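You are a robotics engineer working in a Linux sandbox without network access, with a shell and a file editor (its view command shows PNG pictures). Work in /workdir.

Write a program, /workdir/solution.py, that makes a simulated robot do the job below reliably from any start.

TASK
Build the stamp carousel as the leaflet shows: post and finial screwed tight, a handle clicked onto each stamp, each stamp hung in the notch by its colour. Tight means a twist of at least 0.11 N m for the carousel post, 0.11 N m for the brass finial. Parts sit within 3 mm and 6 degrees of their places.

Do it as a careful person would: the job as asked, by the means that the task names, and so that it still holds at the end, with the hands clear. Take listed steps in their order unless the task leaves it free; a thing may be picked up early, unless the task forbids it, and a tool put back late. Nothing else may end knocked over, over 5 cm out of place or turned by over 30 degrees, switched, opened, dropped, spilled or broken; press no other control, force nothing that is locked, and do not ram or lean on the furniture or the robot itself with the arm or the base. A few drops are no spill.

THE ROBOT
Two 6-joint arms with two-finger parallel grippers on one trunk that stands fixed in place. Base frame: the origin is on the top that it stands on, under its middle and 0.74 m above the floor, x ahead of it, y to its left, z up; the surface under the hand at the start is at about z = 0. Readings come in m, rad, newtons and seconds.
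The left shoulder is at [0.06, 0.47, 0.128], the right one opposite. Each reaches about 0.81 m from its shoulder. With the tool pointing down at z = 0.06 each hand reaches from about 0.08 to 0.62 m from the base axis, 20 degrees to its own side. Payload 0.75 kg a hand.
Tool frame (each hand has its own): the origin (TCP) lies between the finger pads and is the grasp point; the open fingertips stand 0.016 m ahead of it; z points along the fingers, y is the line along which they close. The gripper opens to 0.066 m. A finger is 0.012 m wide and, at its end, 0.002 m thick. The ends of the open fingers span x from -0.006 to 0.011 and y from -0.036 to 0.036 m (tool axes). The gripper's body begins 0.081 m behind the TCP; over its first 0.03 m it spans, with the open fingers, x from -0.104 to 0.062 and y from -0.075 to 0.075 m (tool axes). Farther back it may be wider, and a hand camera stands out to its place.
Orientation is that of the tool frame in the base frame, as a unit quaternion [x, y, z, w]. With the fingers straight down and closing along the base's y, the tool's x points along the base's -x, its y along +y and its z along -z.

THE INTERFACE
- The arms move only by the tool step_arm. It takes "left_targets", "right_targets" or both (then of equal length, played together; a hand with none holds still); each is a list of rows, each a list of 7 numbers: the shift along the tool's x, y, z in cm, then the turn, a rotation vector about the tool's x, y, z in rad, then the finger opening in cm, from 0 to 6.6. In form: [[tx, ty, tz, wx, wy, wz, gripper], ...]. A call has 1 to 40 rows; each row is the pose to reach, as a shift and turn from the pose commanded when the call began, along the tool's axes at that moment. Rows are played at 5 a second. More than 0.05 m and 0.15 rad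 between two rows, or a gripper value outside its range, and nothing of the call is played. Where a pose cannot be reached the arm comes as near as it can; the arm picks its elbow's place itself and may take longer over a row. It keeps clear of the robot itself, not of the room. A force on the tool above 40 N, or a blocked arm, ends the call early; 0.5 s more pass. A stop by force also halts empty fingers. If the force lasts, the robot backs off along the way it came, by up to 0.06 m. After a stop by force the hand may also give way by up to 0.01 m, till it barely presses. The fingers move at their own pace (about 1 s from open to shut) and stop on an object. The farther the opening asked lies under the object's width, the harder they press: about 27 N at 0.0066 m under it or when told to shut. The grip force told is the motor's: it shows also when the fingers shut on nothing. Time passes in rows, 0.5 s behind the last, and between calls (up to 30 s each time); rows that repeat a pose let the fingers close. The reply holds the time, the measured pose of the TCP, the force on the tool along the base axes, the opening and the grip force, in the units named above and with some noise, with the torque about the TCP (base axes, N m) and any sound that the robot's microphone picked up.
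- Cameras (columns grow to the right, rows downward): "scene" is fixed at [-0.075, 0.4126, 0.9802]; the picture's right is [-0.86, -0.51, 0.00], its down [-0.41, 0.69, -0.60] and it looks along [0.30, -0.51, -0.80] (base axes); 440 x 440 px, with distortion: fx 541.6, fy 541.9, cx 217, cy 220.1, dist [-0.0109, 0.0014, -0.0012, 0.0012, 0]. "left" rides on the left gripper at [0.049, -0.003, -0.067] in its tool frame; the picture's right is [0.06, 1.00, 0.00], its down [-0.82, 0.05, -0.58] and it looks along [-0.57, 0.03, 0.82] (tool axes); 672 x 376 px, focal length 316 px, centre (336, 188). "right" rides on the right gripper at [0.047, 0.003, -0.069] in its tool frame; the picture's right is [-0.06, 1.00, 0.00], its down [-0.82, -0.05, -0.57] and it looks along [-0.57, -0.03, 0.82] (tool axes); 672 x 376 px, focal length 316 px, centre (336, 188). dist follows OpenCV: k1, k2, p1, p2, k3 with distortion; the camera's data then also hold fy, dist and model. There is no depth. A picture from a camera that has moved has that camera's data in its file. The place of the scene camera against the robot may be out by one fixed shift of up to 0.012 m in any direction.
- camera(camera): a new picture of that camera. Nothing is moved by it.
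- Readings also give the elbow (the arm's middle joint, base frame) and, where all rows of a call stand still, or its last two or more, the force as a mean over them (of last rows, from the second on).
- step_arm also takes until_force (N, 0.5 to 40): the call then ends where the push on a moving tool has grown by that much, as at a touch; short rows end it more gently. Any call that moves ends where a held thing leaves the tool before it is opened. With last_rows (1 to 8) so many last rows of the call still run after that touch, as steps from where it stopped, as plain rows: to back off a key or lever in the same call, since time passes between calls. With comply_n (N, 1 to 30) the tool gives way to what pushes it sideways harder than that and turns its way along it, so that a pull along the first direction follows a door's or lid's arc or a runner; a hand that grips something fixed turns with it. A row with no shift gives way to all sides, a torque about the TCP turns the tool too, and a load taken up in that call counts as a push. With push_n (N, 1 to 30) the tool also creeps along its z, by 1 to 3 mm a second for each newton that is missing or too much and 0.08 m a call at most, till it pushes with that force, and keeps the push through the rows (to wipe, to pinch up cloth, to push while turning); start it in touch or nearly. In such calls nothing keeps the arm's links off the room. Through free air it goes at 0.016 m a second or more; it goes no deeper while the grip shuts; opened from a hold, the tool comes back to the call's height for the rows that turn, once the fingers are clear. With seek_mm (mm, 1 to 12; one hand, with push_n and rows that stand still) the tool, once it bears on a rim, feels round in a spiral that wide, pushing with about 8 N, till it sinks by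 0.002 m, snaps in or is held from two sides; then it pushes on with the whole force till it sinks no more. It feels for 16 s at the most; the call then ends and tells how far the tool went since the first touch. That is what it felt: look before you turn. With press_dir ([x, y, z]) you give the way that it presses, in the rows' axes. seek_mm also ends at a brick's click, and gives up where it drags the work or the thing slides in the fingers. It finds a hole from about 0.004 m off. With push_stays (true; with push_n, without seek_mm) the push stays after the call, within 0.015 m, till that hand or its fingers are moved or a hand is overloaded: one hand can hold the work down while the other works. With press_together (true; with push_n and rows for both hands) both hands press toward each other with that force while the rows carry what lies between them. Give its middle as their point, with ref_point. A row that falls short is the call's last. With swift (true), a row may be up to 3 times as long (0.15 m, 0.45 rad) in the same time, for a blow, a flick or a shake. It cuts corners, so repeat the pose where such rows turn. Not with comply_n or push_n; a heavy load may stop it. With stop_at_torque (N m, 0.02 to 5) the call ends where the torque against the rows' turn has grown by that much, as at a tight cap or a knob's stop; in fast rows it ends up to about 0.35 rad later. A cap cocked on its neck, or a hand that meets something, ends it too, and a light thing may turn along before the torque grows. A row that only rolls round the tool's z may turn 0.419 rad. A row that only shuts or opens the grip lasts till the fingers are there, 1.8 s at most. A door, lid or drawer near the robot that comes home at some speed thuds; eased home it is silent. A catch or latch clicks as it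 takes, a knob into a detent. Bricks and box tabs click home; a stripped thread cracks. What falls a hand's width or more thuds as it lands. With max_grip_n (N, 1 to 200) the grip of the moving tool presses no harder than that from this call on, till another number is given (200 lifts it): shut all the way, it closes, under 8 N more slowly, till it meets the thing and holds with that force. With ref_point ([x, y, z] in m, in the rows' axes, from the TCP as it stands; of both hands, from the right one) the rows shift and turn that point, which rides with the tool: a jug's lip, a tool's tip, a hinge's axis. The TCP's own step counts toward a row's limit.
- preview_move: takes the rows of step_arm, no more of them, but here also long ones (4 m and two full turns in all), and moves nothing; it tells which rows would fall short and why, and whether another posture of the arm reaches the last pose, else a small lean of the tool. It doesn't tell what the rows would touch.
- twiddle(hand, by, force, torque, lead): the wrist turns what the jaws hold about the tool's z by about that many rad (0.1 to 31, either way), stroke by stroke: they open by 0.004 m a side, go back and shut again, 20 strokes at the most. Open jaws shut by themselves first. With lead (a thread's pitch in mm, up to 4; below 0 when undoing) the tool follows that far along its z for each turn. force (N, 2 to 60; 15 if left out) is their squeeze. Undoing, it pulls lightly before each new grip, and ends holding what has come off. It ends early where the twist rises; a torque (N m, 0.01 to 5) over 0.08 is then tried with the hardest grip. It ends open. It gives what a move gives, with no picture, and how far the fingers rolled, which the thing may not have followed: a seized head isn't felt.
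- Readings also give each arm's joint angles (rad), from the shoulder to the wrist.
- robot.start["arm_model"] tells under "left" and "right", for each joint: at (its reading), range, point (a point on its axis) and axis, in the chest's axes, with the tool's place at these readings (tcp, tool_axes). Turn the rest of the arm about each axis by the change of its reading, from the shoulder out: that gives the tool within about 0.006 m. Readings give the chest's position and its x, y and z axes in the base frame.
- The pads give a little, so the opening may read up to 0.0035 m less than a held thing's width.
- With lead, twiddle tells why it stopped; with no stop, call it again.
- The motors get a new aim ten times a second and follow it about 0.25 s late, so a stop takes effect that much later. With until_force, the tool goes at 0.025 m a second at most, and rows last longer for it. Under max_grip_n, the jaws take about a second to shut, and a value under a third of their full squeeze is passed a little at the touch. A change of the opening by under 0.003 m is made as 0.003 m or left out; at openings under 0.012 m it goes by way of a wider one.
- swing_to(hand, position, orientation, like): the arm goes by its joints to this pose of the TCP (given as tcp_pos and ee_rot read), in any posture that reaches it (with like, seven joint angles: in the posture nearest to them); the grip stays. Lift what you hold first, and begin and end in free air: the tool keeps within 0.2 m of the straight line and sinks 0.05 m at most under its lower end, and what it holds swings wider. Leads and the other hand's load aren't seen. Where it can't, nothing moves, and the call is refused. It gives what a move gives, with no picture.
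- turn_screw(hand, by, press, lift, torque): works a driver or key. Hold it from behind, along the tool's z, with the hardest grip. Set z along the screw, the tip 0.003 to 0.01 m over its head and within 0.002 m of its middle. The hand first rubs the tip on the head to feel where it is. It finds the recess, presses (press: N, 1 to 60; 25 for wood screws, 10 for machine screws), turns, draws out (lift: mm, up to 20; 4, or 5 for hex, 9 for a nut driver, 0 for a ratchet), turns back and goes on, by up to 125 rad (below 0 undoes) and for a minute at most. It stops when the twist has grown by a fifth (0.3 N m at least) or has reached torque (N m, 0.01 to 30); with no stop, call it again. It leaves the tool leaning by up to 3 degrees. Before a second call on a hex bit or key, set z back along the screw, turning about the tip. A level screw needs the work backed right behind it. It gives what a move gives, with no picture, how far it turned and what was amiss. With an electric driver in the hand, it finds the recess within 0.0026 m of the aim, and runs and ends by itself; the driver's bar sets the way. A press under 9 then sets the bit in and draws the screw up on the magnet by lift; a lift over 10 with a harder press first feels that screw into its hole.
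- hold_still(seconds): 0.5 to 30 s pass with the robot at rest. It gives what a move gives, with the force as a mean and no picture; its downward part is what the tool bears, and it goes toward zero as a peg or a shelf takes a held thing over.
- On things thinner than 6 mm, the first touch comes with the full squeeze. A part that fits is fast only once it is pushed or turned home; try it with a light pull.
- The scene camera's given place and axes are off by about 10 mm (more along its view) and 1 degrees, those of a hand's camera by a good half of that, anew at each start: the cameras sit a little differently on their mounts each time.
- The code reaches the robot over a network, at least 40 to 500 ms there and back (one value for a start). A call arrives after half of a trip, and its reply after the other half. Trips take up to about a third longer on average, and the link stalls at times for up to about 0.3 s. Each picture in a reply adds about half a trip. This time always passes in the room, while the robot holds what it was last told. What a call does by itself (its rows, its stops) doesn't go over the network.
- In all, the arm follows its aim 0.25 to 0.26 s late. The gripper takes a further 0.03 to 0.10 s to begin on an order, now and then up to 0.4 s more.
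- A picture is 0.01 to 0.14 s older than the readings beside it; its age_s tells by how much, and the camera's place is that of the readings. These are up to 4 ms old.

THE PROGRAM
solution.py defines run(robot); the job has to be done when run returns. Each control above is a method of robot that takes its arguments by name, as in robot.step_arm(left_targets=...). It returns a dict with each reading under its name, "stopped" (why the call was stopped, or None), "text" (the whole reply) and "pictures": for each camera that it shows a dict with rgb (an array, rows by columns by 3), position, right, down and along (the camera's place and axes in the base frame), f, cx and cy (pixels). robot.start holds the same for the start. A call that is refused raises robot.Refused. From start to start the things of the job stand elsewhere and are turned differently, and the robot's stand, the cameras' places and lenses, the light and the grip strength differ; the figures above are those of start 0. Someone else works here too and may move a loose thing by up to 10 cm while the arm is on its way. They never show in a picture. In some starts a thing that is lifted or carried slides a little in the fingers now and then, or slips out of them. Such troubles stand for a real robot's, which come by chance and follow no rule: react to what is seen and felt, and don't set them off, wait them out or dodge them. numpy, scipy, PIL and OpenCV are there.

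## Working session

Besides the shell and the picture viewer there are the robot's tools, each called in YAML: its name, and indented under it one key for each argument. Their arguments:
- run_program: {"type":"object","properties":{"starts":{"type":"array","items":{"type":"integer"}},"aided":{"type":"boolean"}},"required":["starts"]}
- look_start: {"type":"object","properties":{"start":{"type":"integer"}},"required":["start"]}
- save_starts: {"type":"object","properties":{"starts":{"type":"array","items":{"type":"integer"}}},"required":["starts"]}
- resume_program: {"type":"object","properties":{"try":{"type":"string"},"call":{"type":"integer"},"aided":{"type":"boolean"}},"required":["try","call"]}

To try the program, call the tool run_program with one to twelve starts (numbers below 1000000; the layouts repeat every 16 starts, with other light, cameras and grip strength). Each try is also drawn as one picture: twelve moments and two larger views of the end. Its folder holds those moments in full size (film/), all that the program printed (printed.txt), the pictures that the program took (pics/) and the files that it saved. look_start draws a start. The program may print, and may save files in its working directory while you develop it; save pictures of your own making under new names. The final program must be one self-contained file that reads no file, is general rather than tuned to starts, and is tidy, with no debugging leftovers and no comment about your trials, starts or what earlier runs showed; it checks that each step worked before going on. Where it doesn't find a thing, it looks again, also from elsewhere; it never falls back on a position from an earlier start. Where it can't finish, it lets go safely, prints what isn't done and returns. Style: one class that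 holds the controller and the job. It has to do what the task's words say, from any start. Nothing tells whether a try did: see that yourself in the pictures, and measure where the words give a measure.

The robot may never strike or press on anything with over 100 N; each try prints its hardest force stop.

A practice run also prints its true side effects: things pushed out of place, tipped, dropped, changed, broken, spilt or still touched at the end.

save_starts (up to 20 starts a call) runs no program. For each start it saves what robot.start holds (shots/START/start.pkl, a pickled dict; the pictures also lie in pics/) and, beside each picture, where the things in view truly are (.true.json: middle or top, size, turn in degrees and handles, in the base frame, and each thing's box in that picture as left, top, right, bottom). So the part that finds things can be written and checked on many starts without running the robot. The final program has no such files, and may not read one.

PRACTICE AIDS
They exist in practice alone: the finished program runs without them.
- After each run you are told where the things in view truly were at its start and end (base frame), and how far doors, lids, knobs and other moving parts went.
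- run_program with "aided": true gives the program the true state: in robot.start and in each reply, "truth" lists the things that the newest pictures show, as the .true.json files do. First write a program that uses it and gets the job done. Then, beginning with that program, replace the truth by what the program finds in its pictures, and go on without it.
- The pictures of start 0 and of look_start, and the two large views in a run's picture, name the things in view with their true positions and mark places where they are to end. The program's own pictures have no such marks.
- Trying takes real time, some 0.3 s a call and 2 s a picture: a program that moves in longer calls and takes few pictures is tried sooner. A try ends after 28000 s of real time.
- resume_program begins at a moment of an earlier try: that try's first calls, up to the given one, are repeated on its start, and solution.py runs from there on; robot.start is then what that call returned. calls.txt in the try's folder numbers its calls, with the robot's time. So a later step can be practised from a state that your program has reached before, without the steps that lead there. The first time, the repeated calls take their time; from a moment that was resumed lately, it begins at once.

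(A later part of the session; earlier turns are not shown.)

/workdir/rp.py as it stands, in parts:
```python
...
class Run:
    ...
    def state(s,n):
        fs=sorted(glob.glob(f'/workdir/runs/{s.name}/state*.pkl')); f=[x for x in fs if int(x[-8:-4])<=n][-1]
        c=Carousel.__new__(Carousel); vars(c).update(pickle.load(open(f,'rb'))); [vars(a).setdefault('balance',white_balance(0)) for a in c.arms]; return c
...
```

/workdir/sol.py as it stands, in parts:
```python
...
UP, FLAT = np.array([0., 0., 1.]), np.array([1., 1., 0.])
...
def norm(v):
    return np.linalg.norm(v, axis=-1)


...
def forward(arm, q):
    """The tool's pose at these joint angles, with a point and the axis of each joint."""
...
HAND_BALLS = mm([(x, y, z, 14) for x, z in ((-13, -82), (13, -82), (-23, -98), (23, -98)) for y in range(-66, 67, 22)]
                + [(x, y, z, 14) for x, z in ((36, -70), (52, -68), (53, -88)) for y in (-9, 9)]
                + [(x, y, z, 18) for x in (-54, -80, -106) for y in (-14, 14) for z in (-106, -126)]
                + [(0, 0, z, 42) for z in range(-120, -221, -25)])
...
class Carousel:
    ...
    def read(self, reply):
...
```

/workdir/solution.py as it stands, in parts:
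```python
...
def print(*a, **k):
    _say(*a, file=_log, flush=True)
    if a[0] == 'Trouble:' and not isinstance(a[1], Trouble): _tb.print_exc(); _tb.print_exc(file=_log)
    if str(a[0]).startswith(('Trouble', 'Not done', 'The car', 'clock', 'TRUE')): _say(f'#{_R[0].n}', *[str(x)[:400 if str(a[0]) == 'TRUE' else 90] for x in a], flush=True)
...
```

```bash
cd /workdir && export OMP_NUM_THREADS=1 OPENBLAS_NUM_THREADS=1; cat > q20.py <<'EOF'
from rp import *
import glob,sys
rows=[]
for run in sys.argv[1:]:
    R=Run(run); c=R.state(50); best=[]
    for i,(n,k,r) in enumerate(R.L):
        if n!='step_arm' or 'right_targets' not in k: continue
        c.read(r); a=c.right; ch=forward(a,a.q); P=ch.p+HAND_BALLS[:,:3]@ch.R.T
        d=norm((P-a.shoulder)*FLAT)-HAND_BALLS[:,3]; j=d.argmin()
        fail="robot's body" in r['text']
        if d[j]<.104 or fail: best.append((not fail,d[j],i,HAND_BALLS[j,:3]*1e3,P[j,2],a.q.copy()))
    best.sort(key=lambda b:b[:2])
    for b in [b for b in best if not b[0]]+[b for b in best if b[0]][:2]: print(run[4:],b[2],'ok' if b[0] else 'FAIL',f'd{b[1]*1e3:.0f} z{b[4]*1e3:.0f}',b[3].astype(int).tolist(),b[5].round(2).tolist())
EOF
(python3 q20.py 040_start{76,79,80,83,84} 033_start36 > /tmp/a.txt) & python3 q20.py 036_start{67,68,72,73,74,75} 035_start63 ; wait; cat /tmp/a.txt
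```

```text
start67 203 ok d99 z323 [23, -66, -98] [0.23, -0.58, 2.12, 0.2, 1.65, 1.2]
start68 134 ok d101 z177 [23, -66, -98] [0.66, -0.49, 2.57, 0.01, 1.13, 0.65]
start68 137 ok d102 z157 [23, -66, -98] [0.65, -0.44, 2.61, 0.01, 1.03, 0.65]
start72 176 ok d101 z96 [52, -9, -68] [-0.15, -0.2, 2.61, 0.01, 0.99, 0.06]
start72 175 ok d101 z97 [52, -9, -68] [-0.15, -0.2, 2.61, 0.01, 0.99, 0.06]
start73 280 ok d90 z98 [52, -9, -68] [0.54, -0.24, 2.64, 0.02, 1.01, 0.0]
start73 282 ok d90 z96 [52, -9, -68] [0.54, -0.23, 2.65, 0.03, 1.0, 0.01]
start74 852 ok d98 z318 [23, -66, -98] [0.22, -0.58, 2.14, 0.17, 1.63, 1.23]
start63 188 ok d83 z99 [52, -9, -68] [0.93, -0.26, 2.66, 0.04, 1.02, -0.02]
start63 187 ok d83 z99 [52, -9, -68] [0.93, -0.26, 2.66, 0.04, 1.02, -0.02]
start76 481 ok d72 z198 [-106, -14, -106] [0.99, -0.51, 2.52, 0.01, 1.14, 2.59]
start76 482 ok d72 z217 [-106, -14, -106] [0.99, -0.54, 2.47, 0.01, 1.22, 2.58]
start79 279 ok d83 z99 [52, -9, -68] [0.93, -0.26, 2.66, 0.04, 1.02, -0.02]
start79 278 ok d83 z99 [52, -9, -68] [0.93, -0.26, 2.66, 0.04, 1.02, -0.02]
start84 184 FAIL d86 z112 [13, 66, -82] [0.67, -0.35, 2.67, 0.01, 0.88, -1.54]
start84 222 FAIL d86 z111 [13, -66, -82] [0.65, -0.34, 2.67, 0.01, 0.88, 1.5]
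start84 144 FAIL d96 z141 [23, -66, -98] [0.66, -0.39, 2.64, 0.01, 0.95, 0.76]
start84 224 ok d84 z148 [13, -66, -82] [0.65, -0.47, 2.61, 0.01, 1.06, 1.5]
start84 183 ok d85 z142 [13, 66, -82] [0.67, -0.45, 2.62, 0.01, 1.04, -1.54]
start36 138 FAIL d97 z140 [23, -66, -98] [0.65, -0.39, 2.65, 0.01, 0.94, 0.73]
start36 177 ok d85 z143 [-13, 66, -82] [0.67, -0.45, 2.62, 0.01, 1.04, -1.62]
start36 175 ok d86 z162 [-13, 66, -82] [0.67, -0.5, 2.57, 0.01, 1.13, -1.63]
```

```bash
cd /workdir && ls && wc -l src/*.py && python3 lint.py && grep -n "def crowding" -A32 src/i_plan.py && grep -n "crowding" src/*.py
```

```text
__pycache__
an1.py
an2.py
an3.pkl
an3.py
an4.py
an5.py
an6.py
an7.pkl
an7.py
an8.py
an9.py
build.py
cs.py
ctl.py
d1.py
d10.py
d2.py
d3.pkl
d3.py
d4.pkl
d4.py
d5.py
d6.py
d7.py
d8.py
d9.py
dbg.py
dev.py
e1.py
e2.py
e3.py
e4.py
e5.py
e6.py
e7.py
e8.py
ed.py
exp.py
f1.py
f10.py
f11.py
f12.py
f13.py
f14.py
f15.py
f16.py
f17.py
f18.py
f2.py
f3.py
f4.py
f5.py
f6.py
f7.py
f8.py
f9.py
g1.py
g2.py
h1.py
h10.py
h11.py
h12.py
h13.py
h2.py
h3.py
h4.py
h5.py
h6.py
h7.py
h8.py
h9.py
kin.py
lg.sh
lint.py
mk.py
mont.py
p1.py
p2.py
pics
pp.sh
q1.py
q10.py
q11.py
q12.py
q13.py
q14.py
q15.py
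q16.py
q17.py
q18.py
q19.py
q2.py
q20.py
q3.py
q4.py
q5.py
q6.py
q7.py
q8.py
q9.py
replay.py
rp.py
runs
shots
sol.py
sol_old.py
solution.py
solution_029.py
src
src_026
src_027
src_029
src_033
src_036
src_040
src_old
start0
t1.py
t2.py
t3.py
t4.py
t5.py
t6.py
t7.py
t8.py
t9.py
tr.py
trace.txt
v
vis.py
    82 src/a_head.py
   105 src/b_arm.py
   169 src/c_parts.py
   253 src/d_vision.py
    72 src/e_world.py
    50 src/f_class.py
   252 src/g_see.py
   102 src/h_room.py
   138 src/i_plan.py
   154 src/j_move.py
   132 src/k_look.py
   314 src/l_hand.py
   223 src/m_job.py
  2046 total
unused globals set()
missing attrs set() unused set()
long lines [] 2047
22:    def crowding(self, scene, chain, opening, via):
23-        """The price of the lack of room round the hand, here and shifted by via. Its body may not be under the wheel either."""
24-        balls = hand_balls(round(opening * 1000))
25-        if self.anchor is self.wheel:
26-            balls = np.r_[balls, balls + np.r_[via @ chain.R, 0], HAND_BALLS + np.r_[.07 * chain.R[2], 0]]
27-        gaps = self.gaps(scene, chain, balls)
28-        return np.inf if gaps.min() < self.least_gap else 3 * (np.maximum(1 - gaps / .008, 0) ** 2).sum()
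29-
30-    def squeezed(self, plan, *arguments):
31-        """What a planner comes up with, if need be with less room round the hand than is wished for."""
32-        for self.least_gap in (.0015, -.001, -.004):
33-            result = plan(*arguments)
34-            if result:
35-                break
36-        self.least_gap = .0015
37-        return result
38-
39-    def best_grip(self, arm, hold, place, scene, bound=np.inf, via=UP * .035, toward=0 * UP, roll=None):
40-        """The best pose in which the hand has this hold on a part at this place, or None. The arm must also reach the pose shifted
41-        by via; the camera is to look toward the given direction, and the last joint is to stand near roll."""
42-        _, first = bring(hold, place.o, place.a, np.eye(3))
43-        R = Rotation.from_rotvec(np.outer(np.arange(36) * np.pi / 18, place.a)).as_matrix() @ first
44-        p = place.o - R @ hold.o
45-        q, shifted = inverse(arm, p, R), inverse(arm, p + via, R)
46-        costs = (hold.price + (strain(arm, q, R) + strain(arm, shifted, R)) / 2 + .06 * abs(q[:, 5] - (roll or arm.q[5]))
47-                 + norm(toward) + R[..., 0] @ (toward + self.whim))
48-        usable = (R[:, 2, 2] < -.35) & (abs(R[:, 2, 1]) < .6) & (np.minimum(q, shifted)[:, 4] > .35) & (abs(q[:, 5]) < 2.8)
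49-        costs, best = np.where(usable & np.isfinite(costs), costs, np.inf), None
50-        for i in np.argsort(costs):
51-            for play, price in ((.013, 0), (.006, .7)):
52-                if costs[i] + price < bound:
53-                    opening = PARTS[hold.kind].width[1] + play + .01 * abs(hold.skew)
54-                    cost = costs[i] + price + self.crowding(scene, forward(arm, q[i]), opening, via)
src/i_plan.py:22:    def crowding(self, scene, chain, opening, via):
src/i_plan.py:54:                    cost = costs[i] + price + self.crowding(scene, forward(arm, q[i]), opening, via)
```

```bash
cd /workdir && cat src/m_job.py
```

```text
    # ---- the job

    def survey(self):
        views = self.tour()
        self.map_room(views)
        for view in views:
            view.image = view.free = None

    def clear_foot(self):
        """Moves away the loose parts that could not be reached under the wheel; and the foot, if it stands out of reach."""
        small, self.site = [self.post, self.finial] + self.blocks + self.handles, None
        if not self.suits(self.foot.o * FLAT):
            cells = CELLS[::5, ::5].reshape(-1, 3)
            cells = cells[self.room_at(cells, self.scene(self.foot, *small)) > .08]
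            prices = norm(cells - self.foot.o) + sum(.02 * (norm(cells - thing.o) < .12) for thing in small)
            self.site = next((site for site in cells[np.argsort(prices)] if self.suits(site, .12)), None)
        for thing in small:
            least = .145 if thing.kind == 'handle' else .115 if thing is not self.post else .09 * (self.site is not None)
            if thing.spot and norm((core_of(thing) - (self.foot.o if self.site is None else self.site)) * FLAT) < least:
                self.relocate([thing])
        if self.site is not None:
            self.relocate([self.foot])
            self.site = None

    def screw_on(self, thing):
        """Post or finial."""
        arm, (_, rest, home) = self.right, FITS[thing.kind]
        self.need(self.anchor, thing)
        if thing.seat is None:
            if thing is self.post:
                self.clear_foot()
            self.fetch([thing])
            self.insert(self.anchor)
            arm.held = None
            self.seat(thing, UP * rest)
            self.bear_down(arm)
        else:
            self.use(arm)
            arm.opening = OPEN
            self.go(arm, thing.o * FLAT + UP * (top_of(thing) + .035), facing(heading(thing.o - arm.shoulder)))
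        self.screw(thing)
        self.seat(thing, UP * home)
        self.release(arm, .05, thing)
        found = self.refit(self.keep(self.snap(arm)), thing, .009, (12, 8, 5, 3, 2))
        if plain(found, .7) and found.o[2] > rest - .001:
            raise Trouble(f'the {thing.kind} has not gone down its thread')
        thing.done = True

    def put_wheel_on(self):
        arm = self.right
        self.need(self.anchor, self.wheel)
        if self.wheel.seat is None:
            self.use(arm)
            arm.opening = OPEN
            self.go(arm, *self.grip_over(hold_of('wheel'), self.foot))
            view = self.keep(self.snap(arm))
            post = self.spot(view, self.post)
            tip = (post.o + post.a * .1 - view.eye) @ view.R
            self.fetch([self.wheel])
            place_camera(view)
            self.thread_wheel(view.eye + view.R @ tip, view.chain.R)
            self.release(arm, .05)
            self.seat(self.wheel, UP * FITS['wheel'][2])
            self.spot(self.keep(self.snap(arm)), self.wheel)
        self.wheel.done = True

    def handle_of(self, block):
        return next((handle for handle in self.handles if handle.block is block), None)

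    def make_stamp(self, block):
        """Stands a handle on a block."""
        arm = self.right
        for _ in range(3):
            over = Record(o=block.o + UP * BLOCK_TOP, a=UP)
            if upright(block) and block.o[2] < .005 and self.best_grip(arm, hold_of('handle'), over, self.scene(block), 1.6):
                break
            self.relocate([block])
        loose = [handle for handle in self.handles if handle.known and not handle.block]
        if not loose:
            raise Trouble('no handle can be found')
        self.fetch(loose)
        handle = arm.held.thing
        self.insert(block)
        place = self.release(arm, .04)
        handle.block, block.done = block, False
        self.put(handle, place.o * FLAT + UP * BLOCK_TOP)

    def check_notches(self, views):
        """Sees how well the hung stamps sit, as far as these pictures show them."""
        hung = [(handle, []) for handle in self.handles if handle.seat is not None]
        for view in views:
            shift = (self.spot(view, self.wheel).o - self.wheel.o) * FLAT
            for handle, fits in hung:
                place = Record(kind='handle', o=handle.o + shift, a=UP)
                fits.append(fit([view], [place, block_of(place, handle.block.kind)], [.008, .008, .0004, .01, .01, .01],
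                                self.others(handle, handle.block), (10, 6, 3, 2)))
        for handle, fits in hung:
            fits = [f for f in fits if f and f.score > .8 and f.shown > .2] or [f for f in fits if f and f.shown > .6]
            if fits:
                miss, outward = np.mean([f.moved[:3] for f in fits], axis=0), unit((handle.o - self.wheel.o) * FLAT)
                handle.done = max(f.score for f in fits) > .5 and miss @ outward < .002 and norm(miss) < .004

    def inspect(self):
        """Looks down on the wheel from three sides."""
        arm, views = self.right, []
        self.need(self.wheel)
        self.use(arm)
        arm.opening = OPEN
        for toward in heading(self.wheel.o - arm.shoulder) + np.array([-2, 0, 2]):
            goal = solve(arm, self.wheel.o * FLAT - level(toward) * .04 + UP * .2, facing(toward, -.15))
            if goal is not None:
                self.travel(arm, goal)
                views.append(self.keep(self.snap(arm)))
        self.check_notches(views)

    def hang(self, handle):
        """Takes a stamp by its head, slides it into the notch of its colour and lets it down; or rights one that sits badly."""
        arm, scene, options = self.right, self.scene(handle, handle.block), []
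        for hold in (hold_of('handle', lean) for lean in np.radians([0, 15, -15, 28, -28])):
            give = self.notch_grip(handle, hold)
            if handle.seat is None:
                take = upright(handle) and self.best_grip(arm, hold, handle, scene, 4)
            else:
                take = give and Record(**{**vars(give), 'p': give.p + handle.o - give.place.o, 'place': handle})
            if take and give:
                options.append((take.cost + give.cost + 2 * abs(hold.lean), take, give))
        if not options and handle.seat is None:
            return self.relocate([handle])
        if not options:
            raise Trouble('the notch is out of reach')
        _, take, give = min(options, key=lambda option: option[0])
        if handle.seat is None:
            self.pick(take)
            give = self.notch_grip(handle, arm.held) or give
            self.go(arm, give.p, give.R)
        else:
            self.pick(take, .005)
            arm.held.retreat = give.p, give.R
        self.slide_in(handle)
        self.release(arm, .037)
        self.seat(handle, notch_of(handle.block.kind))
        self.check_notches([self.keep(self.snap(arm))])

    def add_stamp(self, block):
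        for _ in range(6):
            self.need(self.wheel, block)
            handle = self.handle_of(block)
            if not handle:
                self.make_stamp(block)
            elif handle.done:
                return
            elif upright(handle) and not block.done:
                self.click(handle)
            else:
                self.hang(handle)
        raise Trouble(f'the {block.kind} stamp is not hung yet')

    def free_hands(self):
        """Backs both hands out of what they were doing, and empties them."""
        for arm in self.arms:
            if arm.held:
                self.grip(arm, 0)
                retreat, arm.held.retreat = arm.held.retreat, None
                if retreat:
                    self.line(arm, *retreat, .01)
                self.set_down(arm, True)
            elif not arm.parked:
                self.grip(arm, max(arm.opening, arm.width + .012))
                self.rise(arm, .04)

    def attempt(self, step, tries=6):
        """Does a step. After any trouble the hands are freed and the table is looked over before anything else is done."""
        for count in range(min(tries, self.patience)):
            self.whim = level(2.4 * count) * (.4 if count else 0)
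            try:
                if self.shaken:
                    self.free_hands()
                    if self.views:
                        self.review()
                self.shaken = False
                step()
                return True
            except Exception as trouble:
                print('Trouble:', trouble)
                self.shaken, self.patience = True, self.patience - 1
        return False

    def withdraw(self):
        """Empties the hands and takes them clear, whatever has happened."""
        for count in range(5):
            try:
                for arm in self.arms:
                    if arm.held and count > 2:
                        self.release(arm, OPEN)
                if self.shaken:
                    self.free_hands()
                for arm in self.arms:
                    self.park(arm)
                return
            except Exception as trouble:
                print('Trouble:', trouble)
                self.shaken = True

    def build(self):
        """The leaflet's steps in their order."""
        frame = self.survey, partial(self.screw_on, self.post), self.put_wheel_on, partial(self.screw_on, self.finial)
        if all(self.attempt(step) for step in frame):
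            for _ in range(3):
                if self.attempt(self.inspect) and all(handle.done for handle in self.handles):
                    break
                for block in self.blocks:
                    self.attempt(partial(self.add_stamp, block))

    def run(self):
        self.build()
        self.withdraw()
        undone = [f'the {thing.kind}' for thing in self.parts[1:4] if not thing.done]
        undone += [f'the {block.kind} stamp' for block in self.blocks if not any(h.done and h.block is block for h in self.handles)]
        print('Not done: ' + ', '.join(undone) if undone else 'The carousel is built.')


def run(robot):
    Carousel(robot).run()
```

```bash
cd /workdir && cat src/a_head.py src/b_arm.py src/e_world.py src/f_class.py
```

```text
"""Builds the stamp carousel: post, wheel and finial onto the foot, then a handle onto each stamp and the stamp into its notch.

All parts are turned bodies, so one outline fit finds them in the pictures of the hand cameras. The same fits calibrate the
arms and the cameras' mounts as the job goes on. Lengths are in metres and angles in radians unless a table says otherwise.
"""
from functools import lru_cache, partial
from types import SimpleNamespace as Record

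import cv2
import numpy as np
from scipy.spatial.transform import Rotation

cv2.setNumThreads(1)
UP, FLAT = np.array([0., 0., 1.]), np.array([1., 1., 0.])
NOWHERE = -UP    # the place of a part that is not on the table


def mm(values, columns=None):
    values = np.array(values, float) / 1000
    return values.reshape(-1, columns) if columns else values


def norm(v):
    return np.linalg.norm(v, axis=-1)


def unit(v):
    v = np.asarray(v, float)
    return v / (norm(v)[..., None] + 1e-12)


def cross(a, b):
    return a[..., [1, 2, 0]] * b[..., [2, 0, 1]] - a[..., [2, 0, 1]] * b[..., [1, 2, 0]]


def among(thing, things):
    return any(thing is other for other in things)


def level(angle):
    """The level unit vector with this heading."""
    return np.array([np.cos(angle), np.sin(angle), 0.])


def heading(v):
    return np.arctan2(v[1], v[0])


def across(axis):
    """Two unit vectors at right angles to the axis and to each other; the first is level."""
    first = unit(cross(UP, axis)) if abs(axis[2]) < .95 else unit(cross(np.array([0., 1., 0.]), axis))
    return np.array([first, cross(axis, first)])


def rotation(vector):
    return cv2.Rodrigues(np.asarray(vector, float))[0]


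def rotvec(matrix):
    return Rotation.from_matrix(matrix).as_rotvec()


def turning(first, second):
    """The least rotation that takes the first direction to the second."""
    normal = cross(first, second)
    return rotation(unit(normal if norm(normal) > 1e-6 else across(first)[0]) * np.arctan2(norm(normal), first @ second))


def rot_y(angle):
    c, s = np.cos(angle), np.sin(angle)
    return np.array([[c, 0, s], [0, 1, 0], [-s, 0, c]])


def rot_z(angle):
    c, s = np.cos(angle), np.sin(angle)
    return np.array([[c, -s, 0], [s, c, 0], [0, 0, 1]])


def facing(yaw, lean=0.):
    """The tool pointing down, with its camera looking toward yaw and its fingers leaning that way."""
    return rot_z(yaw) @ rot_y(np.pi - lean)


# ---------------------------------------------------------------------------------------------------------------- the arms

JOINTS = [0, 1, 3, 4, 5, 6]
UPPER_ARM, FOREARM, HAND = np.array([.06, 0, .30]), .30, .20
REACH = norm(UPPER_ARM) + FOREARM
SAG = np.radians([0, -.226, -.145, -1.28, -.615, 0])    # how far each joint trails its aim, per N m of the arm's weight
GIVE = np.radians([.16, .14, .16, .65, .38, .55])       # the same per N m of a load on the tool
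OPEN = .066
INWARD, FOLDED = 1.32, 2.72    # how far an arm may swing toward the trunk, and fold its elbow, and stay clear of the robot
# Where the cameras look over the table from, and where the arms wait: x, y, z of the tool, then heading and lean in degrees.
SURVEY = {
    'left': [(.35, .25, .22, -20, -10), (.36, .07, .20, 30, -10), (.33, .08, .21, -15, 15), (.37, .14, .22, -70, -10),
             (.27, .09, .22, -120, -10), (.20, .24, .22, -100, -10), (.29, .28, .22, -150, -10)],
    'right': [(.36, -.25, .22, -80, -10), (.22, -.40, .22, -20, -10), (.31, -.36, .21, 10, 15), (.24, -.13, .22, -20, -10),
              (.33, -.14, .21, 10, 15), (.33, -.14, .22, 60, -10), (.27, -.10, .22, 120, -10), (.25, -.12, .22, -160, -10),
              (.29, -.37, .22, 150, -10)]}
REST = {'left': (.30, .40, .24, -20, 0), 'right': (.30, -.42, .24, 10, 0)}


def forward(arm, q):
    """The tool's pose at these joint angles, with a point and the axis of each joint."""
    base = rot_z(q[0])
    elbow = arm.shoulder + base @ rot_y(q[1]) @ UPPER_ARM
    fore = base @ rot_y(q[1] + q[2])
    wrist = elbow + fore[:, 2] * FOREARM
    rolled = fore @ rot_z(q[3])
    tool = rolled @ rot_y(q[4]) @ rot_z(q[5])
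    return Record(p=wrist + tool[:, 2] * HAND, R=tool, points=np.array([arm.shoulder, arm.shoulder, elbow, wrist, wrist, wrist]),
                  axes=np.array([UP, base[:, 1], base[:, 1], fore[:, 2], rolled[:, 1], tool[:, 2]]))


def inverse(arm, p, R):
    """The joint angles for tool poses, elbow up and wrist bent downward; not a number where there are none."""
    x, y, z = (p - R[..., 2] * HAND - arm.shoulder).T
    radial, upper = np.hypot(x, y), REACH - FOREARM
    span = np.hypot(radial, z)
    span = np.where((span > .1) & (span < REACH - .004), span, np.nan)
    slope, swing = np.arctan2(radial, z), np.arctan2(y, x)
    shoulder = slope - np.arccos((span ** 2 + upper ** 2 - FOREARM ** 2) / (2 * span * upper)) - np.arctan2(UPPER_ARM[0], UPPER_ARM[2])
    fore = slope + np.arccos((span ** 2 + FOREARM ** 2 - upper ** 2) / (2 * span * FOREARM))
    c, s, cf, sf = np.cos(swing), np.sin(swing), np.cos(fore), np.sin(fore)
    M = (np.array([[cf * c, -s, sf * c], [cf * s, c, sf * s], [-sf, 0 * c, cf]]).T @ R).T
    wrist = np.arctan2(M[2, 1], M[2, 0]), np.arccos(np.clip(M[2, 2], -1, 1)), np.arctan2(M[1, 2], -M[0, 2])
    q = np.array([swing, shoulder, fore - shoulder, *wrist]).T
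    readings = q - arm.cal[:6]
    return np.where(((readings > arm.limits[:, 0]) & (readings < arm.limits[:, 1])).all(-1, keepdims=True), q, np.nan)


def weight(chain):
    """The torque of the arm's own weight on each joint."""
    P = chain.points
    masses = np.array([.8, .7, .6])
    centres = np.array([(P[1] + P[2]) / 2, (P[2] + P[3]) / 2, P[3] + chain.R[:, 2] * .09])
    torque = np.zeros(6)
    for joint, link in ((1, 0), (2, 1), (3, 2), (4, 2)):
        moment = masses[link:] @ (centres[link:] - P[joint])
        torque[joint] = 9.81 * (moment[0] * chain.axes[joint, 1] - moment[1] * chain.axes[joint, 0])
    return torque


def slack(arm, q):
    """How far each joint trails its aim: the part due to weight, and the part due to friction (either way)."""
    load = weight(forward(arm, q))
    return load * SAG, np.radians([.13, .143 + .126 * abs(load[1]), .38, .115, .17, .1])


def bend(arm, load):
    """True joint angles minus their readings under this load, as calibrated."""
    return arm.cal[:6] + load * arm.cal[[12, 12, 13, 14, 14, 14]]


def true_chain(arm, q):
    return forward(arm, q + bend(arm, weight(forward(arm, q))))


def solve(arm, p, R):
    """The joint readings at which the tool truly has this pose, or None."""
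    q = inverse(arm, p, R)
    return None if np.isnan(q[0]) else q - bend(arm, weight(forward(arm, q)))


def subdivide(arm, path, shift, turn):
    """The path after its first posture, with postures put in so that the tool's steps stay within these bounds."""
    steps = []
    for first, last in zip(path, path[1:]):
        chains = [forward(arm, q) for q in np.linspace(first, last, 9 if abs(last - first).max() > .15 else 2)]
        need = max(max(norm(a.p - b.p) / shift, norm(rotvec(a.R.T @ b.R)) / turn) for a, b in zip(chains, chains[1:]))
        steps += list(np.linspace(first, last, int(need * (len(chains) - 1)) + 2)[1:])
    return steps


def station(arm, pose, twist=0.):
    yaw, lean = np.radians(pose[3:])
    return solve(arm, np.array(pose[:3]), facing(yaw + twist, lean))


def tool_pose(reply, hand):
    return np.array(reply[hand + '_tcp_pos']), Rotation.from_quat(reply[hand + '_ee_rot']).as_matrix()


def camera_pose(picture):
    axes = np.array([picture['right'], picture['down'], picture['along']]).T
    return np.array(picture['position']), Rotation.from_matrix(axes).as_matrix()


# ---------------------------------------------------------------------------------------------------------------- the room

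LEAFLET_LEAN = np.radians(30)
BOARD_HALF = mm([80, 57.5, 5])
BOARD_PEGS = mm([(x, y, 5) for x in (-55, 0, 55) for y in (-30, 30)])
CLUTTER_TOP = .03
CELL = .003
CELLS = np.stack(np.meshgrid(np.arange(*AREA[:, 0], CELL), np.arange(*AREA[:, 1], CELL), 0.), -1)[:, :, 0]


def cell_of(points):
    return (points[..., :2] - AREA[0]) / CELL


# Cylinders that stand for the trunk and the arms' bases.
ROBOT = np.array([(0, 0, 0, *UP, .08, .6)] + [(.06, y, 0, *UP, r, h) for y in (-.47, .47) for r, h in ((.112, .078), (.07, .19))])
# Cuts through a finger: z, least and most x, inner and outer y from the pad, and the room to be left round it.
FINGER_CUTS = mm([16, 0, 7, 0, 2, 0, 10, -3, 9, 0, 4.5, 0, 3, -6, 10.5, 1, 8, 0, -5, -9, 12, 1.5, 11, .5, -13, -12, 14, 2, 15, 1,
                  -21, -15, 15.5, 3, 18, 1.5, -33, -20, 19, 4, 23, 2, -45, -25, 23, 5, 27, 3, -58, -29, 26, 5, 29, 4], 6)
# Balls that fill the rest of the hand: rail, camera, bracket and wrist.
HAND_BALLS = mm([(x, y, z, 14) for x, z in ((-13, -82), (13, -82), (-23, -98), (23, -98)) for y in range(-66, 67, 22)]
                + [(x, y, z, 14) for x, z in ((36, -70), (52, -68), (53, -88)) for y in (-9, 9)]
                + [(x, y, z, 18) for x in (-54, -80, -106) for y in (-14, 14) for z in (-106, -126)]
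                + [(0, 0, z, 42) for z in range(-120, -221, -25)])


@lru_cache(None)
def hand_balls(opening_mm):
    fingers = [(x, side * (opening_mm / 2000 + y), z, room) for z, low, high, inner, outer, room in FINGER_CUTS
               for side in (1, -1) for x, y in ((low, inner), (high, inner), (low, outer), ((low + high) / 2, outer), (high, outer))]
    return np.r_[fingers, HAND_BALLS]


def hold_of(kind, lean=0., skew=0., shallow=0.):
    """How a part sits in the hand, as its origin and axis in the tool's frame. The hand leans from that axis about the line of
    the pads, and is skewed about its own z."""
    top, side, x, back = PARTS[kind].grasp
    axis = rot_z(skew) @ rot_y(-lean) @ -UP
    height, x = (top, x) if abs(lean) < .3 else (side, .003)
    return Record(kind=kind, o=[x, 0, .016 - back + shallow] - axis * height, a=axis, lean=lean, skew=skew,
                  price=1.2 * bool(shallow) + 4 * abs(skew))


def in_room(hold, chain):
    return Record(kind=hold.kind, o=chain.p + chain.R @ hold.o, a=chain.R @ hold.a)


def block_of(handle, colour):
    return Record(kind=colour, o=handle.o - handle.a * BLOCK_TOP, a=handle.a)


def bring(hold, origin, axis, R):
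    """The tool's pose, turned the least from R, that has what it holds at this place."""
    R = turning(R @ hold.a, axis) @ R
    return origin - R @ hold.o, R


def way_out(arm, p, R):
    """The shift that lifts the tool by one unit between the pads; close to the arm's base it slants away from that."""
    outward = (p - arm.shoulder) * FLAT
    way = UP + unit(outward) * .7 * (norm(outward) < .16)
    way -= (way @ R[:, 1]) * R[:, 1]
    return way / way[2]


def strain(arm, q, R):
    """How awkward and inexact these postures are, and how near to where the arm has been stopped before."""
    spare = np.minimum(q - arm.cal[:6] - arm.limits[:, 0], arm.limits[:, 1] - q + arm.cal[:6]).min(1)
    return (5 * np.maximum(.75 - q[:, 2], 0) + 3 * np.maximum(q[:, 2] - 2.4, 0) + .15 * q[:, 3] ** 2 + 6 * np.maximum(.7 - q[:, 4], 0)
            + 1.2 * (1 + R[:, 2, 2]) + 3 * R[:, 2, 1] ** 2 + 50 * np.maximum(.07 - spare, 0)
            + sum(4 * (abs(q - stop).max(1) < .25) for stop in arm.stops))

class Trouble(Exception):
    """A step did not go as planned and has to be tried again."""


class Carousel:
    """The controller and the job."""

    def __init__(self, robot):
        self.robot = robot
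        self.left, self.right = self.arms = [self.new_arm(hand, index) for index, hand in enumerate(('left', 'right'))]
        self.read(robot.start)
        for arm in self.arms:
            arm.aim = arm.q + slack(arm, arm.q)[0]
        self.parts = [Record(kind=kind, o=NOWHERE, a=UP, known=False, spot=None, seat=None, block=None, done=False)
                      for kind in ('foot', 'post', 'wheel', 'finial') + COLOURS + ('handle',) * 6]
        self.foot, self.post, self.wheel, self.finial = self.parts[:4]
        self.blocks, self.handles = self.parts[4:10], self.parts[10:]
        self.anchor, self.wheel_yaw = self.foot, 0.    # the part by which the carousel is followed; the heading of the red notch
        self.foot.seat, self.foot.done, self.site = np.zeros(3), True, None    # site: where the foot is to be moved to
        self.views, self.spots, self.doubts, self.leaflets, self.boards = [], [], [], [], []
        self.clutter, self.unknown = np.ones(CELLS.shape[:2], np.float32), np.zeros(CELLS.shape[:2], np.float32)
        self.least_gap, self.whim, self.reviews, self.shaken, self.patience = .0015, 0 * UP, 0, False, 24

    @property
    def things(self):
        """The parts whose places are known."""
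        return [thing for thing in self.parts if thing.known]

    def new_arm(self, hand, index):
        start = self.robot.start
        model, picture = start['arm_model'][hand], start['pictures'][hand]
        (p, R), (eye, axes) = tool_pose(start, hand), camera_pose(picture)
        limits = np.array(model['range'])[JOINTS] * [[1], [1], [1], [.7], [1], [1]] + [.04, -.04]
        limits[0], limits[2, 1] = (-INWARD, 2) if hand == 'left' else (-2, INWARD), FOLDED
        return Record(name=hand, index=index, shoulder=np.add(model['point'][1], start['chest position']), limits=limits,
                      signs=np.array([-1, 1, 1, -1, 1, -1] if hand == 'left' else [1] * 6),
                      camera=(R.T @ (eye - p), R.T @ axes), cal=np.zeros(15), cal_prior=(np.zeros(15), np.diag(CAL_SPREAD ** -2)),
                      side=np.zeros(6), opening=OPEN, held=None, parked=False, stops=[], balance=white_balance(0))

    def read(self, reply):
        self.reply = reply
        for arm in self.arms:
            arm.q = np.array(reply[arm.name + '_joint angles'])[JOINTS] * arm.signs
            chain = forward(arm, arm.q)
            jacobian = cross(chain.axes, chain.p - chain.points).T
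            miss = tool_pose(reply, arm.name)[0] - chain.p
            arm.q = arm.q + np.clip(jacobian.T @ np.linalg.solve(jacobian @ jacobian.T + .01 * np.eye(3), miss), -5e-4, 5e-4)
            arm.width = reply[arm.name + '_grip_width']
```

```bash
cd /workdir && cat src/i_plan.py src/j_move.py
```

```text
    # ---- planning

    def scene(self, *ignored):
        pegs = [(*(board.centre + board.axes @ peg), *UP, .0035, .008) for board in self.boards for peg in BOARD_PEGS]
        return np.r_[solids_of(thing for thing in self.parts if not among(thing, ignored)), ROBOT, np.reshape(pegs, (-1, 8))]

    def load(self, arm):
        """The parts in a hand, in the tool's frame."""
        hold = arm.held
        return [] if not hold else [hold, block_of(hold, hold.thing.block.kind)] if hold.thing.block else [hold]

    def gaps(self, scene, chain, balls):
        """The room between the arm and the parts, the table, the clutter, the leaflets and the board."""
        forearm = np.linspace(chain.points[2], chain.points[3], 8)
        points, radii = np.r_[chain.p + balls[:, :3] @ chain.R.T, forearm], np.r_[balls[:, 3], [.04] * 8]
        low = (points[:, 2] - radii).min()
        tops = np.maximum(scene[:, 2], scene[:, 2] + scene[:, 5] * scene[:, 7]) + scene[:, 6] * np.hypot(scene[:, 3], scene[:, 4])
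        found = [solid_distance(points, scene[tops > low - .03]), 1.5 * points[:, 2],
                 np.hypot(sample(self.clutter, cell_of(points)), np.maximum(points[:, 2] - CLUTTER_TOP, 0))]
        return np.array([(distance - radii).min() for distance in found + [box_distance(points, box) for box in self.leaflets + self.boards]])

    def crowding(self, scene, chain, opening, via):
        """The price of the lack of room round the hand, here and shifted by via. Its body may not be under the wheel either."""
        balls = hand_balls(round(opening * 1000))
        if self.anchor is self.wheel:
            balls = np.r_[balls, balls + np.r_[via @ chain.R, 0], HAND_BALLS + np.r_[.07 * chain.R[2], 0]]
        gaps = self.gaps(scene, chain, balls)
        return np.inf if gaps.min() < self.least_gap else 3 * (np.maximum(1 - gaps / .008, 0) ** 2).sum()

    def squeezed(self, plan, *arguments):
        """What a planner comes up with, if need be with less room round the hand than is wished for."""
        for self.least_gap in (.0015, -.001, -.004):
            result = plan(*arguments)
            if result:
                break
        self.least_gap = .0015
        return result

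    def best_grip(self, arm, hold, place, scene, bound=np.inf, via=UP * .035, toward=0 * UP, roll=None):
        """The best pose in which the hand has this hold on a part at this place, or None. The arm must also reach the pose shifted
        by via; the camera is to look toward the given direction, and the last joint is to stand near roll."""
        _, first = bring(hold, place.o, place.a, np.eye(3))
        R = Rotation.from_rotvec(np.outer(np.arange(36) * np.pi / 18, place.a)).as_matrix() @ first
        p = place.o - R @ hold.o
        q, shifted = inverse(arm, p, R), inverse(arm, p + via, R)
        costs = (hold.price + (strain(arm, q, R) + strain(arm, shifted, R)) / 2 + .06 * abs(q[:, 5] - (roll or arm.q[5]))
                 + norm(toward) + R[..., 0] @ (toward + self.whim))
        usable = (R[:, 2, 2] < -.35) & (abs(R[:, 2, 1]) < .6) & (np.minimum(q, shifted)[:, 4] > .35) & (abs(q[:, 5]) < 2.8)
        costs, best = np.where(usable & np.isfinite(costs), costs, np.inf), None
        for i in np.argsort(costs):
            for play, price in ((.013, 0), (.006, .7)):
                if costs[i] + price < bound:
                    opening = PARTS[hold.kind].width[1] + play + .01 * abs(hold.skew)
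                    cost = costs[i] + price + self.crowding(scene, forward(arm, q[i]), opening, via)
                    if cost < bound:
                        best, bound = Record(arm=arm, hold=hold, place=place, p=p[i], R=R[i], opening=opening, cost=cost), cost
        return best

    def top_grip(self, thing, bound=np.inf):
        return self.best_grip(self.right, hold_of(thing.kind), thing, self.scene(thing, thing.block), bound)

    def suits(self, site, radius=.1):
        """Whether the right arm can work on a carousel that stands here: over its axis, and this far out all round it."""
        places = [(site + UP * height, (0,)) for height in (.026, .095)]
        places += [(site + level(angle) * radius + UP * NOTCH[2], (0, .26, -.26)) for angle in np.arange(12) * np.pi / 6]
        return all(any(self.best_grip(self.right, hold_of('handle', lean), Record(o=origin, a=UP), ROBOT, 3) for lean in leans)
                   for origin, leans in places)

    def room_at(self, cells, scene):
        return np.min([solid_distance(cells + UP * .005, scene), sample(self.unknown, cell_of(cells))]
                      + [box_distance(cells, box) for box in self.boards + self.leaflets], axis=0)

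    def free_places(self, kind, height, standing, scene):
        """Ways for a part to stand or lie on the mat with room round it, each with a price for how well they suit the right arm."""
        cells, site = CELLS[::5, ::5].reshape(-1, 3), self.foot.o * FLAT if self.site is None else self.site
        if kind == 'foot':
            return [Record(kind=kind, o=site, a=UP, price=0)]
        room = self.room_at(cells, scene) - max(PARTS[kind].core[0] - .018, 0)
        from_foot, reach = norm(cells - site) - .06 * (kind == 'wheel'), norm(cells[:, :2] - self.right.shoulder[:2])
        prices = (3 * np.maximum(1 - room / .06, 0) ** 2 + 25 * np.maximum(reach - .46, 0) + 25 * np.maximum(.24 - reach, 0)
                  + 30 * np.maximum(.17 - from_foot, 0) + 20 * np.maximum(.2 - norm(cells), 0) + 2 * norm(cells - [.28, -.12, 0]))
        usable = (room > (.028 if standing else .04)) & (from_foot > .125) & (reach < .66) & (cells[:, 0] > .1)
        chosen, places, model = np.zeros((0, 3)), [], PARTS[kind]
        for i in np.argsort(prices):
            if usable[i] and len(chosen) < 50 and (norm(chosen - cells[i]) > .035).all():
                chosen = np.r_[chosen, cells[i:i + 1]]
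                if standing:
                    poses, leans = [(cells[i] + UP * height, UP)], [0]
                else:
                    tilt, leans = np.radians(96) if height else [tilt for _, tilt in model.rests if tilt][0], np.radians([52, -52])
                    axes = [level(yaw) * np.sin(tilt) + UP * np.cos(tilt) for yaw in np.arange(8) * np.pi / 4]
                    poses = [(cells[i] + UP * max(model.core[0], .0125) - axis * (model.core[1] - [.015, .015, 0]), axis) for axis in axes]
                for origin, axis in poses:
                    place = Record(kind=kind, o=origin, a=axis)
                    grips = [self.best_grip(self.right, hold_of(kind, lean), place, scene, 3) for lean in leans]
                    place.price = prices[i] + min([grip.cost for grip in grips if grip] + [7])
                    places.append(place)
        return sorted(places, key=lambda place: place.price)

    def best_place(self, arm, hold, places, scene, bound=14.):
        best = None
        for place in places:
            grip = place.price < bound and self.best_grip(arm, hold, place, scene, bound - place.price)
            if grip:
                grip.cost += place.price
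                best, bound = grip, grip.cost
        return best

    def best_move(self, things):
        """The cheapest way to take one of these like things and set it down where the right arm can go on with it: the grip,
        and the places that are free for it. None if there is no way."""
        kind, height, options = things[0].kind, BLOCK_TOP if things[0].block else 0, []
        for thing in things:
            scene = self.scene(thing, thing.block)
            holds = ([(lean, 0, 0) for lean in (0, 15, -15, 28, -28, 40, -40)] if upright(thing) else
                     [(lean * sign, skew, shallow) for lean in (45, 52, 59, 66, 78, 90, 105, 120, 135) for sign in (1, -1)
                      for skew in (0, .35, -.35) for shallow in (0, .003)])
            for arm in self.arms:
                for lean, skew, shallow in holds:
                    grip = self.best_grip(arm, hold_of(kind, np.radians(lean), skew, shallow), thing, scene, 16)
                    if grip:
                        cost = grip.cost + .5 * (arm is self.left)
                        options += [(cost, grip, True)] * (abs(lean) < 70) + [(cost + 4, grip, False)] * (not upright(thing))
        scene = self.scene(*things, things[0].block) if len(things) == 1 else self.scene()
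        places, prices, best, bound = {}, {}, None, np.inf
        for cost, grip, standing in sorted(options, key=lambda option: option[0]):
            if cost + .6 >= bound:
                break
            if standing not in places:
                places[standing] = self.free_places(kind, height, standing, scene)
            key = grip.arm.name, grip.hold.lean, standing
            if key not in prices:
                place = self.best_place(grip.arm, hold_of(kind, grip.hold.lean), places[standing], scene, min(14, bound - cost))
                prices[key] = place.cost if place else np.inf
            if cost + prices[key] < bound:
                best, bound = (grip, standing), cost + prices[key]
        return best

    # ---- moving

    def send(self, arm, rows, **options):
        """Plays rows, and tells why they ended early if they did."""
        rows = [[*map(float, row), min(6.6, 100 * float(arm.opening))] for row in rows]
        self.read(self.robot.step_arm(**{arm.name + '_targets': rows}, **options))
        arm.parked = False
        stop = self.reply['stopped'] or 'out of reach' in self.reply['text'] and 'out of reach'
        if stop:
            arm.aim = arm.q + slack(arm, arm.q)[0]
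        if arm.held and arm.width < .5 * PARTS[arm.held.kind].width[0]:
            hold, arm.held = arm.held, None
            raise Trouble(f'the {hold.kind} has slipped out of the hand')
        return stop

    def command(self, arm, aims):
        """Plays these aims for the joints."""
        aims = subdivide(arm, [arm.aim] + aims, .047, .142)
        for first in range(0, len(aims), 40):
            start, batch = forward(arm, arm.aim), aims[first:first + 40]
            arm.aim, chains = batch[-1], [forward(arm, aim) for aim in batch]
            stop = self.send(arm, [np.r_[(chain.p - start.p) @ start.R * 100, rotvec(start.R.T @ chain.R)] for chain in chains])
            if stop:
                arm.stops.append(arm.q)
                raise Trouble(f'the {arm.name} arm was stopped: {stop}')

    def play(self, arm, path, touching=False):
        """Takes the joints through these postures, aiming beyond each by what they are known to trail."""
        first, last, aims = arm.q, arm.q, [arm.aim]
        for q in path:
            moved = abs(q - last) > .001
            arm.side, last = np.where(moved, np.sign(q - last), arm.side), np.where(moved, q, last)
            sag, friction = slack(arm, q)
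            aims.append(np.where(moved, q + sag + arm.side * friction, aims[-1]))
        self.command(arm, aims[1:] + aims[-1:])
        if not touching:
            sag, friction = slack(arm, arm.q)
            lag = arm.aim - arm.q - sag
            miss = lag - np.where(abs(arm.q - first) > .004, arm.side * friction, np.clip(lag, -friction, friction))
            arm.aim = arm.aim - miss + np.clip(.7 * miss, -.006, .006)

    def line(self, arm, p, R, step=.02, touching=False):
        """Takes the tool straight to a pose."""
        now = true_chain(arm, arm.q)
        turn = rotvec(now.R.T @ R)
        shares = np.linspace(0, 1, int(max(norm(p - now.p) / step, norm(turn) / .12)) + 2)[1:]
        path = [solve(arm, now.p + (p - now.p) * share, now.R @ rotation(turn * share)) for share in shares]
        if any(q is None for q in path) or abs(np.diff([arm.q] + path, axis=0)).max() > 1:
            raise Trouble(f'the {arm.name} arm cannot reach along a line')
        self.play(arm, path, touching)

    def settle(self, arm, p, R, tolerance=.001, tries=3, step=.02):
        """Goes to a pose and corrects what the arm falls short by; tells what is left."""
        for _ in range(tries):
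            self.line(arm, p, R, step)
            miss = true_chain(arm, arm.q).p - p
            if norm(miss) < tolerance:
                break
        return miss

    def rise(self, arm, height, step=.02):
        """Lifts the tool between the pads, by less where the arm does not reach."""
        now = true_chain(arm, arm.q)
        for share in (1, .7, .4):
            p = now.p + way_out(arm, now.p, now.R) * height * share
            if solve(arm, p, now.R) is not None:
                return self.line(arm, p, now.R, step)

    def wiggle(self, arm, radius):
        """Bears down lightly and moves the tool to and fro, so that what it holds finds its way."""
        now = true_chain(arm, arm.q)
        path = [solve(arm, now.p - UP * .003 + offset * radius, now.R) for offset in np.r_[SPIRAL[1:], SPIRAL[:1]].repeat(2, 0)]
        self.play(arm, [q for q in path if q is not None], touching=True)

    def raised(self, arm, q, height, lean):
        """The posture with the tool lifted to this height; drawn toward the shoulder, or leaning away from it, as far as need be."""
        now = true_chain(arm, q)
        inward = unit((arm.shoulder - now.p) * FLAT)
        for pull in np.arange(0, .2, .01):
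            lifted = solve(arm, now.p + UP * max(0, height - now.p[2]) + inward * pull * (not lean),
                           rotation(cross(UP, inward) * pull * 4 * lean) @ now.R)
            if lifted is not None and lifted[2] > min(q[2] - .01, .5) and abs(lifted - q).max() < 1.5:
                return lifted
        return q

    def route(self, arm, goal):
        """The corners of the lowest way to a posture that keeps the hand, and what it holds, clear of everything."""
        scene = self.scene()
        carried = [np.c_[hold.o + PARTS[hold.kind].rims @ turning(UP, hold.a).T, np.full(len(PARTS[hold.kind].rims), .004)]
                   for hold in self.load(arm)]
        balls = np.concatenate([hand_balls(round(1000 * (arm.width if arm.held else arm.opening)))] + carried)
        ends = [true_chain(arm, q) for q in (arm.q, goal)]
        spare = [self.gaps(scene, chain, balls) - .003 for chain in ends]

        def margin(corners):
            least = np.inf
            for chain in (true_chain(arm, q) for q in subdivide(arm, corners, .02, .15)):
                needed = np.min([gaps + .3 * norm(chain.p - end.p) for gaps, end in zip(spare, ends)] + [0 * spare[0] + .022], axis=0)
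                least = min(least, (self.gaps(scene, chain, balls) - needed).min())
            return least

        ways, chance = [np.array([arm.q, arm.q, goal, goal])], np.random.default_rng(0)
        margins = [margin(ways[0])]
        for lean in (False, True):
            for height in min(end.p[2] for end in ends) + mm([30, 60, 90, 120, 160, 200]):
                if max(margins) < 0:
                    ways.append(np.array([arm.q, self.raised(arm, arm.q, height, lean), self.raised(arm, goal, height, lean), goal]))
                    margins.append(margin(ways[-1]))
        for corner in (1, 2) * 60:
            if max(margins) < -.005:
                way = ways[np.argmax(margins)].copy()
                way[corner] = np.clip(way[corner] + chance.normal(0, .08, 6), *arm.limits.T)
                if way[corner, [2, 4]].min() > .35:
                    ways.append(way)
                    margins.append(margin(way))
        return ways[np.argmax(margins)]

    def travel(self, arm, goal):
        corners = self.route(arm, goal)
        legs = [subdivide(arm, leg, .04, .135) for leg in zip(corners, corners[1:]) if abs(leg[1] - leg[0]).max() > 1e-3]
        if legs:
            self.play(arm, [q for leg in legs for q in leg + leg[-1:]][:-1])

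    def go(self, arm, p, R):
        goal = solve(arm, p, R)
        if goal is None:
            raise Trouble(f'the {arm.name} arm cannot reach a pose')
        self.travel(arm, goal)

    def park(self, arm):
        if not arm.parked:
            self.travel(arm, station(arm, REST[arm.name]))
            arm.parked = True

    def use(self, arm):
        """Gets the other arm out of this one's way."""
        self.park(self.arms[1 - arm.index])

    def grip(self, arm, opening):
        arm.opening = opening
        self.send(arm, [np.zeros(6)])

    def roll(self, arm, angle, sink=0., step=.4, **options):
        """Turns the tool about its own z, and moves it along z."""
        arm.aim = arm.aim + [0, 0, 0, 0, 0, angle]
        shares = np.linspace(0, 1, int(abs(angle) / step) + 2)[1:]
        return self.send(arm, np.outer(shares, [0, 0, 100 * sink, 0, 0, angle]), **options)

    def press(self, arm, *forces):
        """Presses straight down with the fingertips with these forces in turn, by aiming each joint beyond where it stands."""
        chain, (sag, friction) = forward(arm, arm.q), slack(arm, arm.q)
        levers = -cross(chain.axes, chain.p + chain.R[:, 2] * .016 - chain.points)[:, 2]
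        self.command(arm, [arm.q + sag + GIVE * levers * force + friction * np.clip(levers * force / 2, -.6, .6) for force in forces])
```

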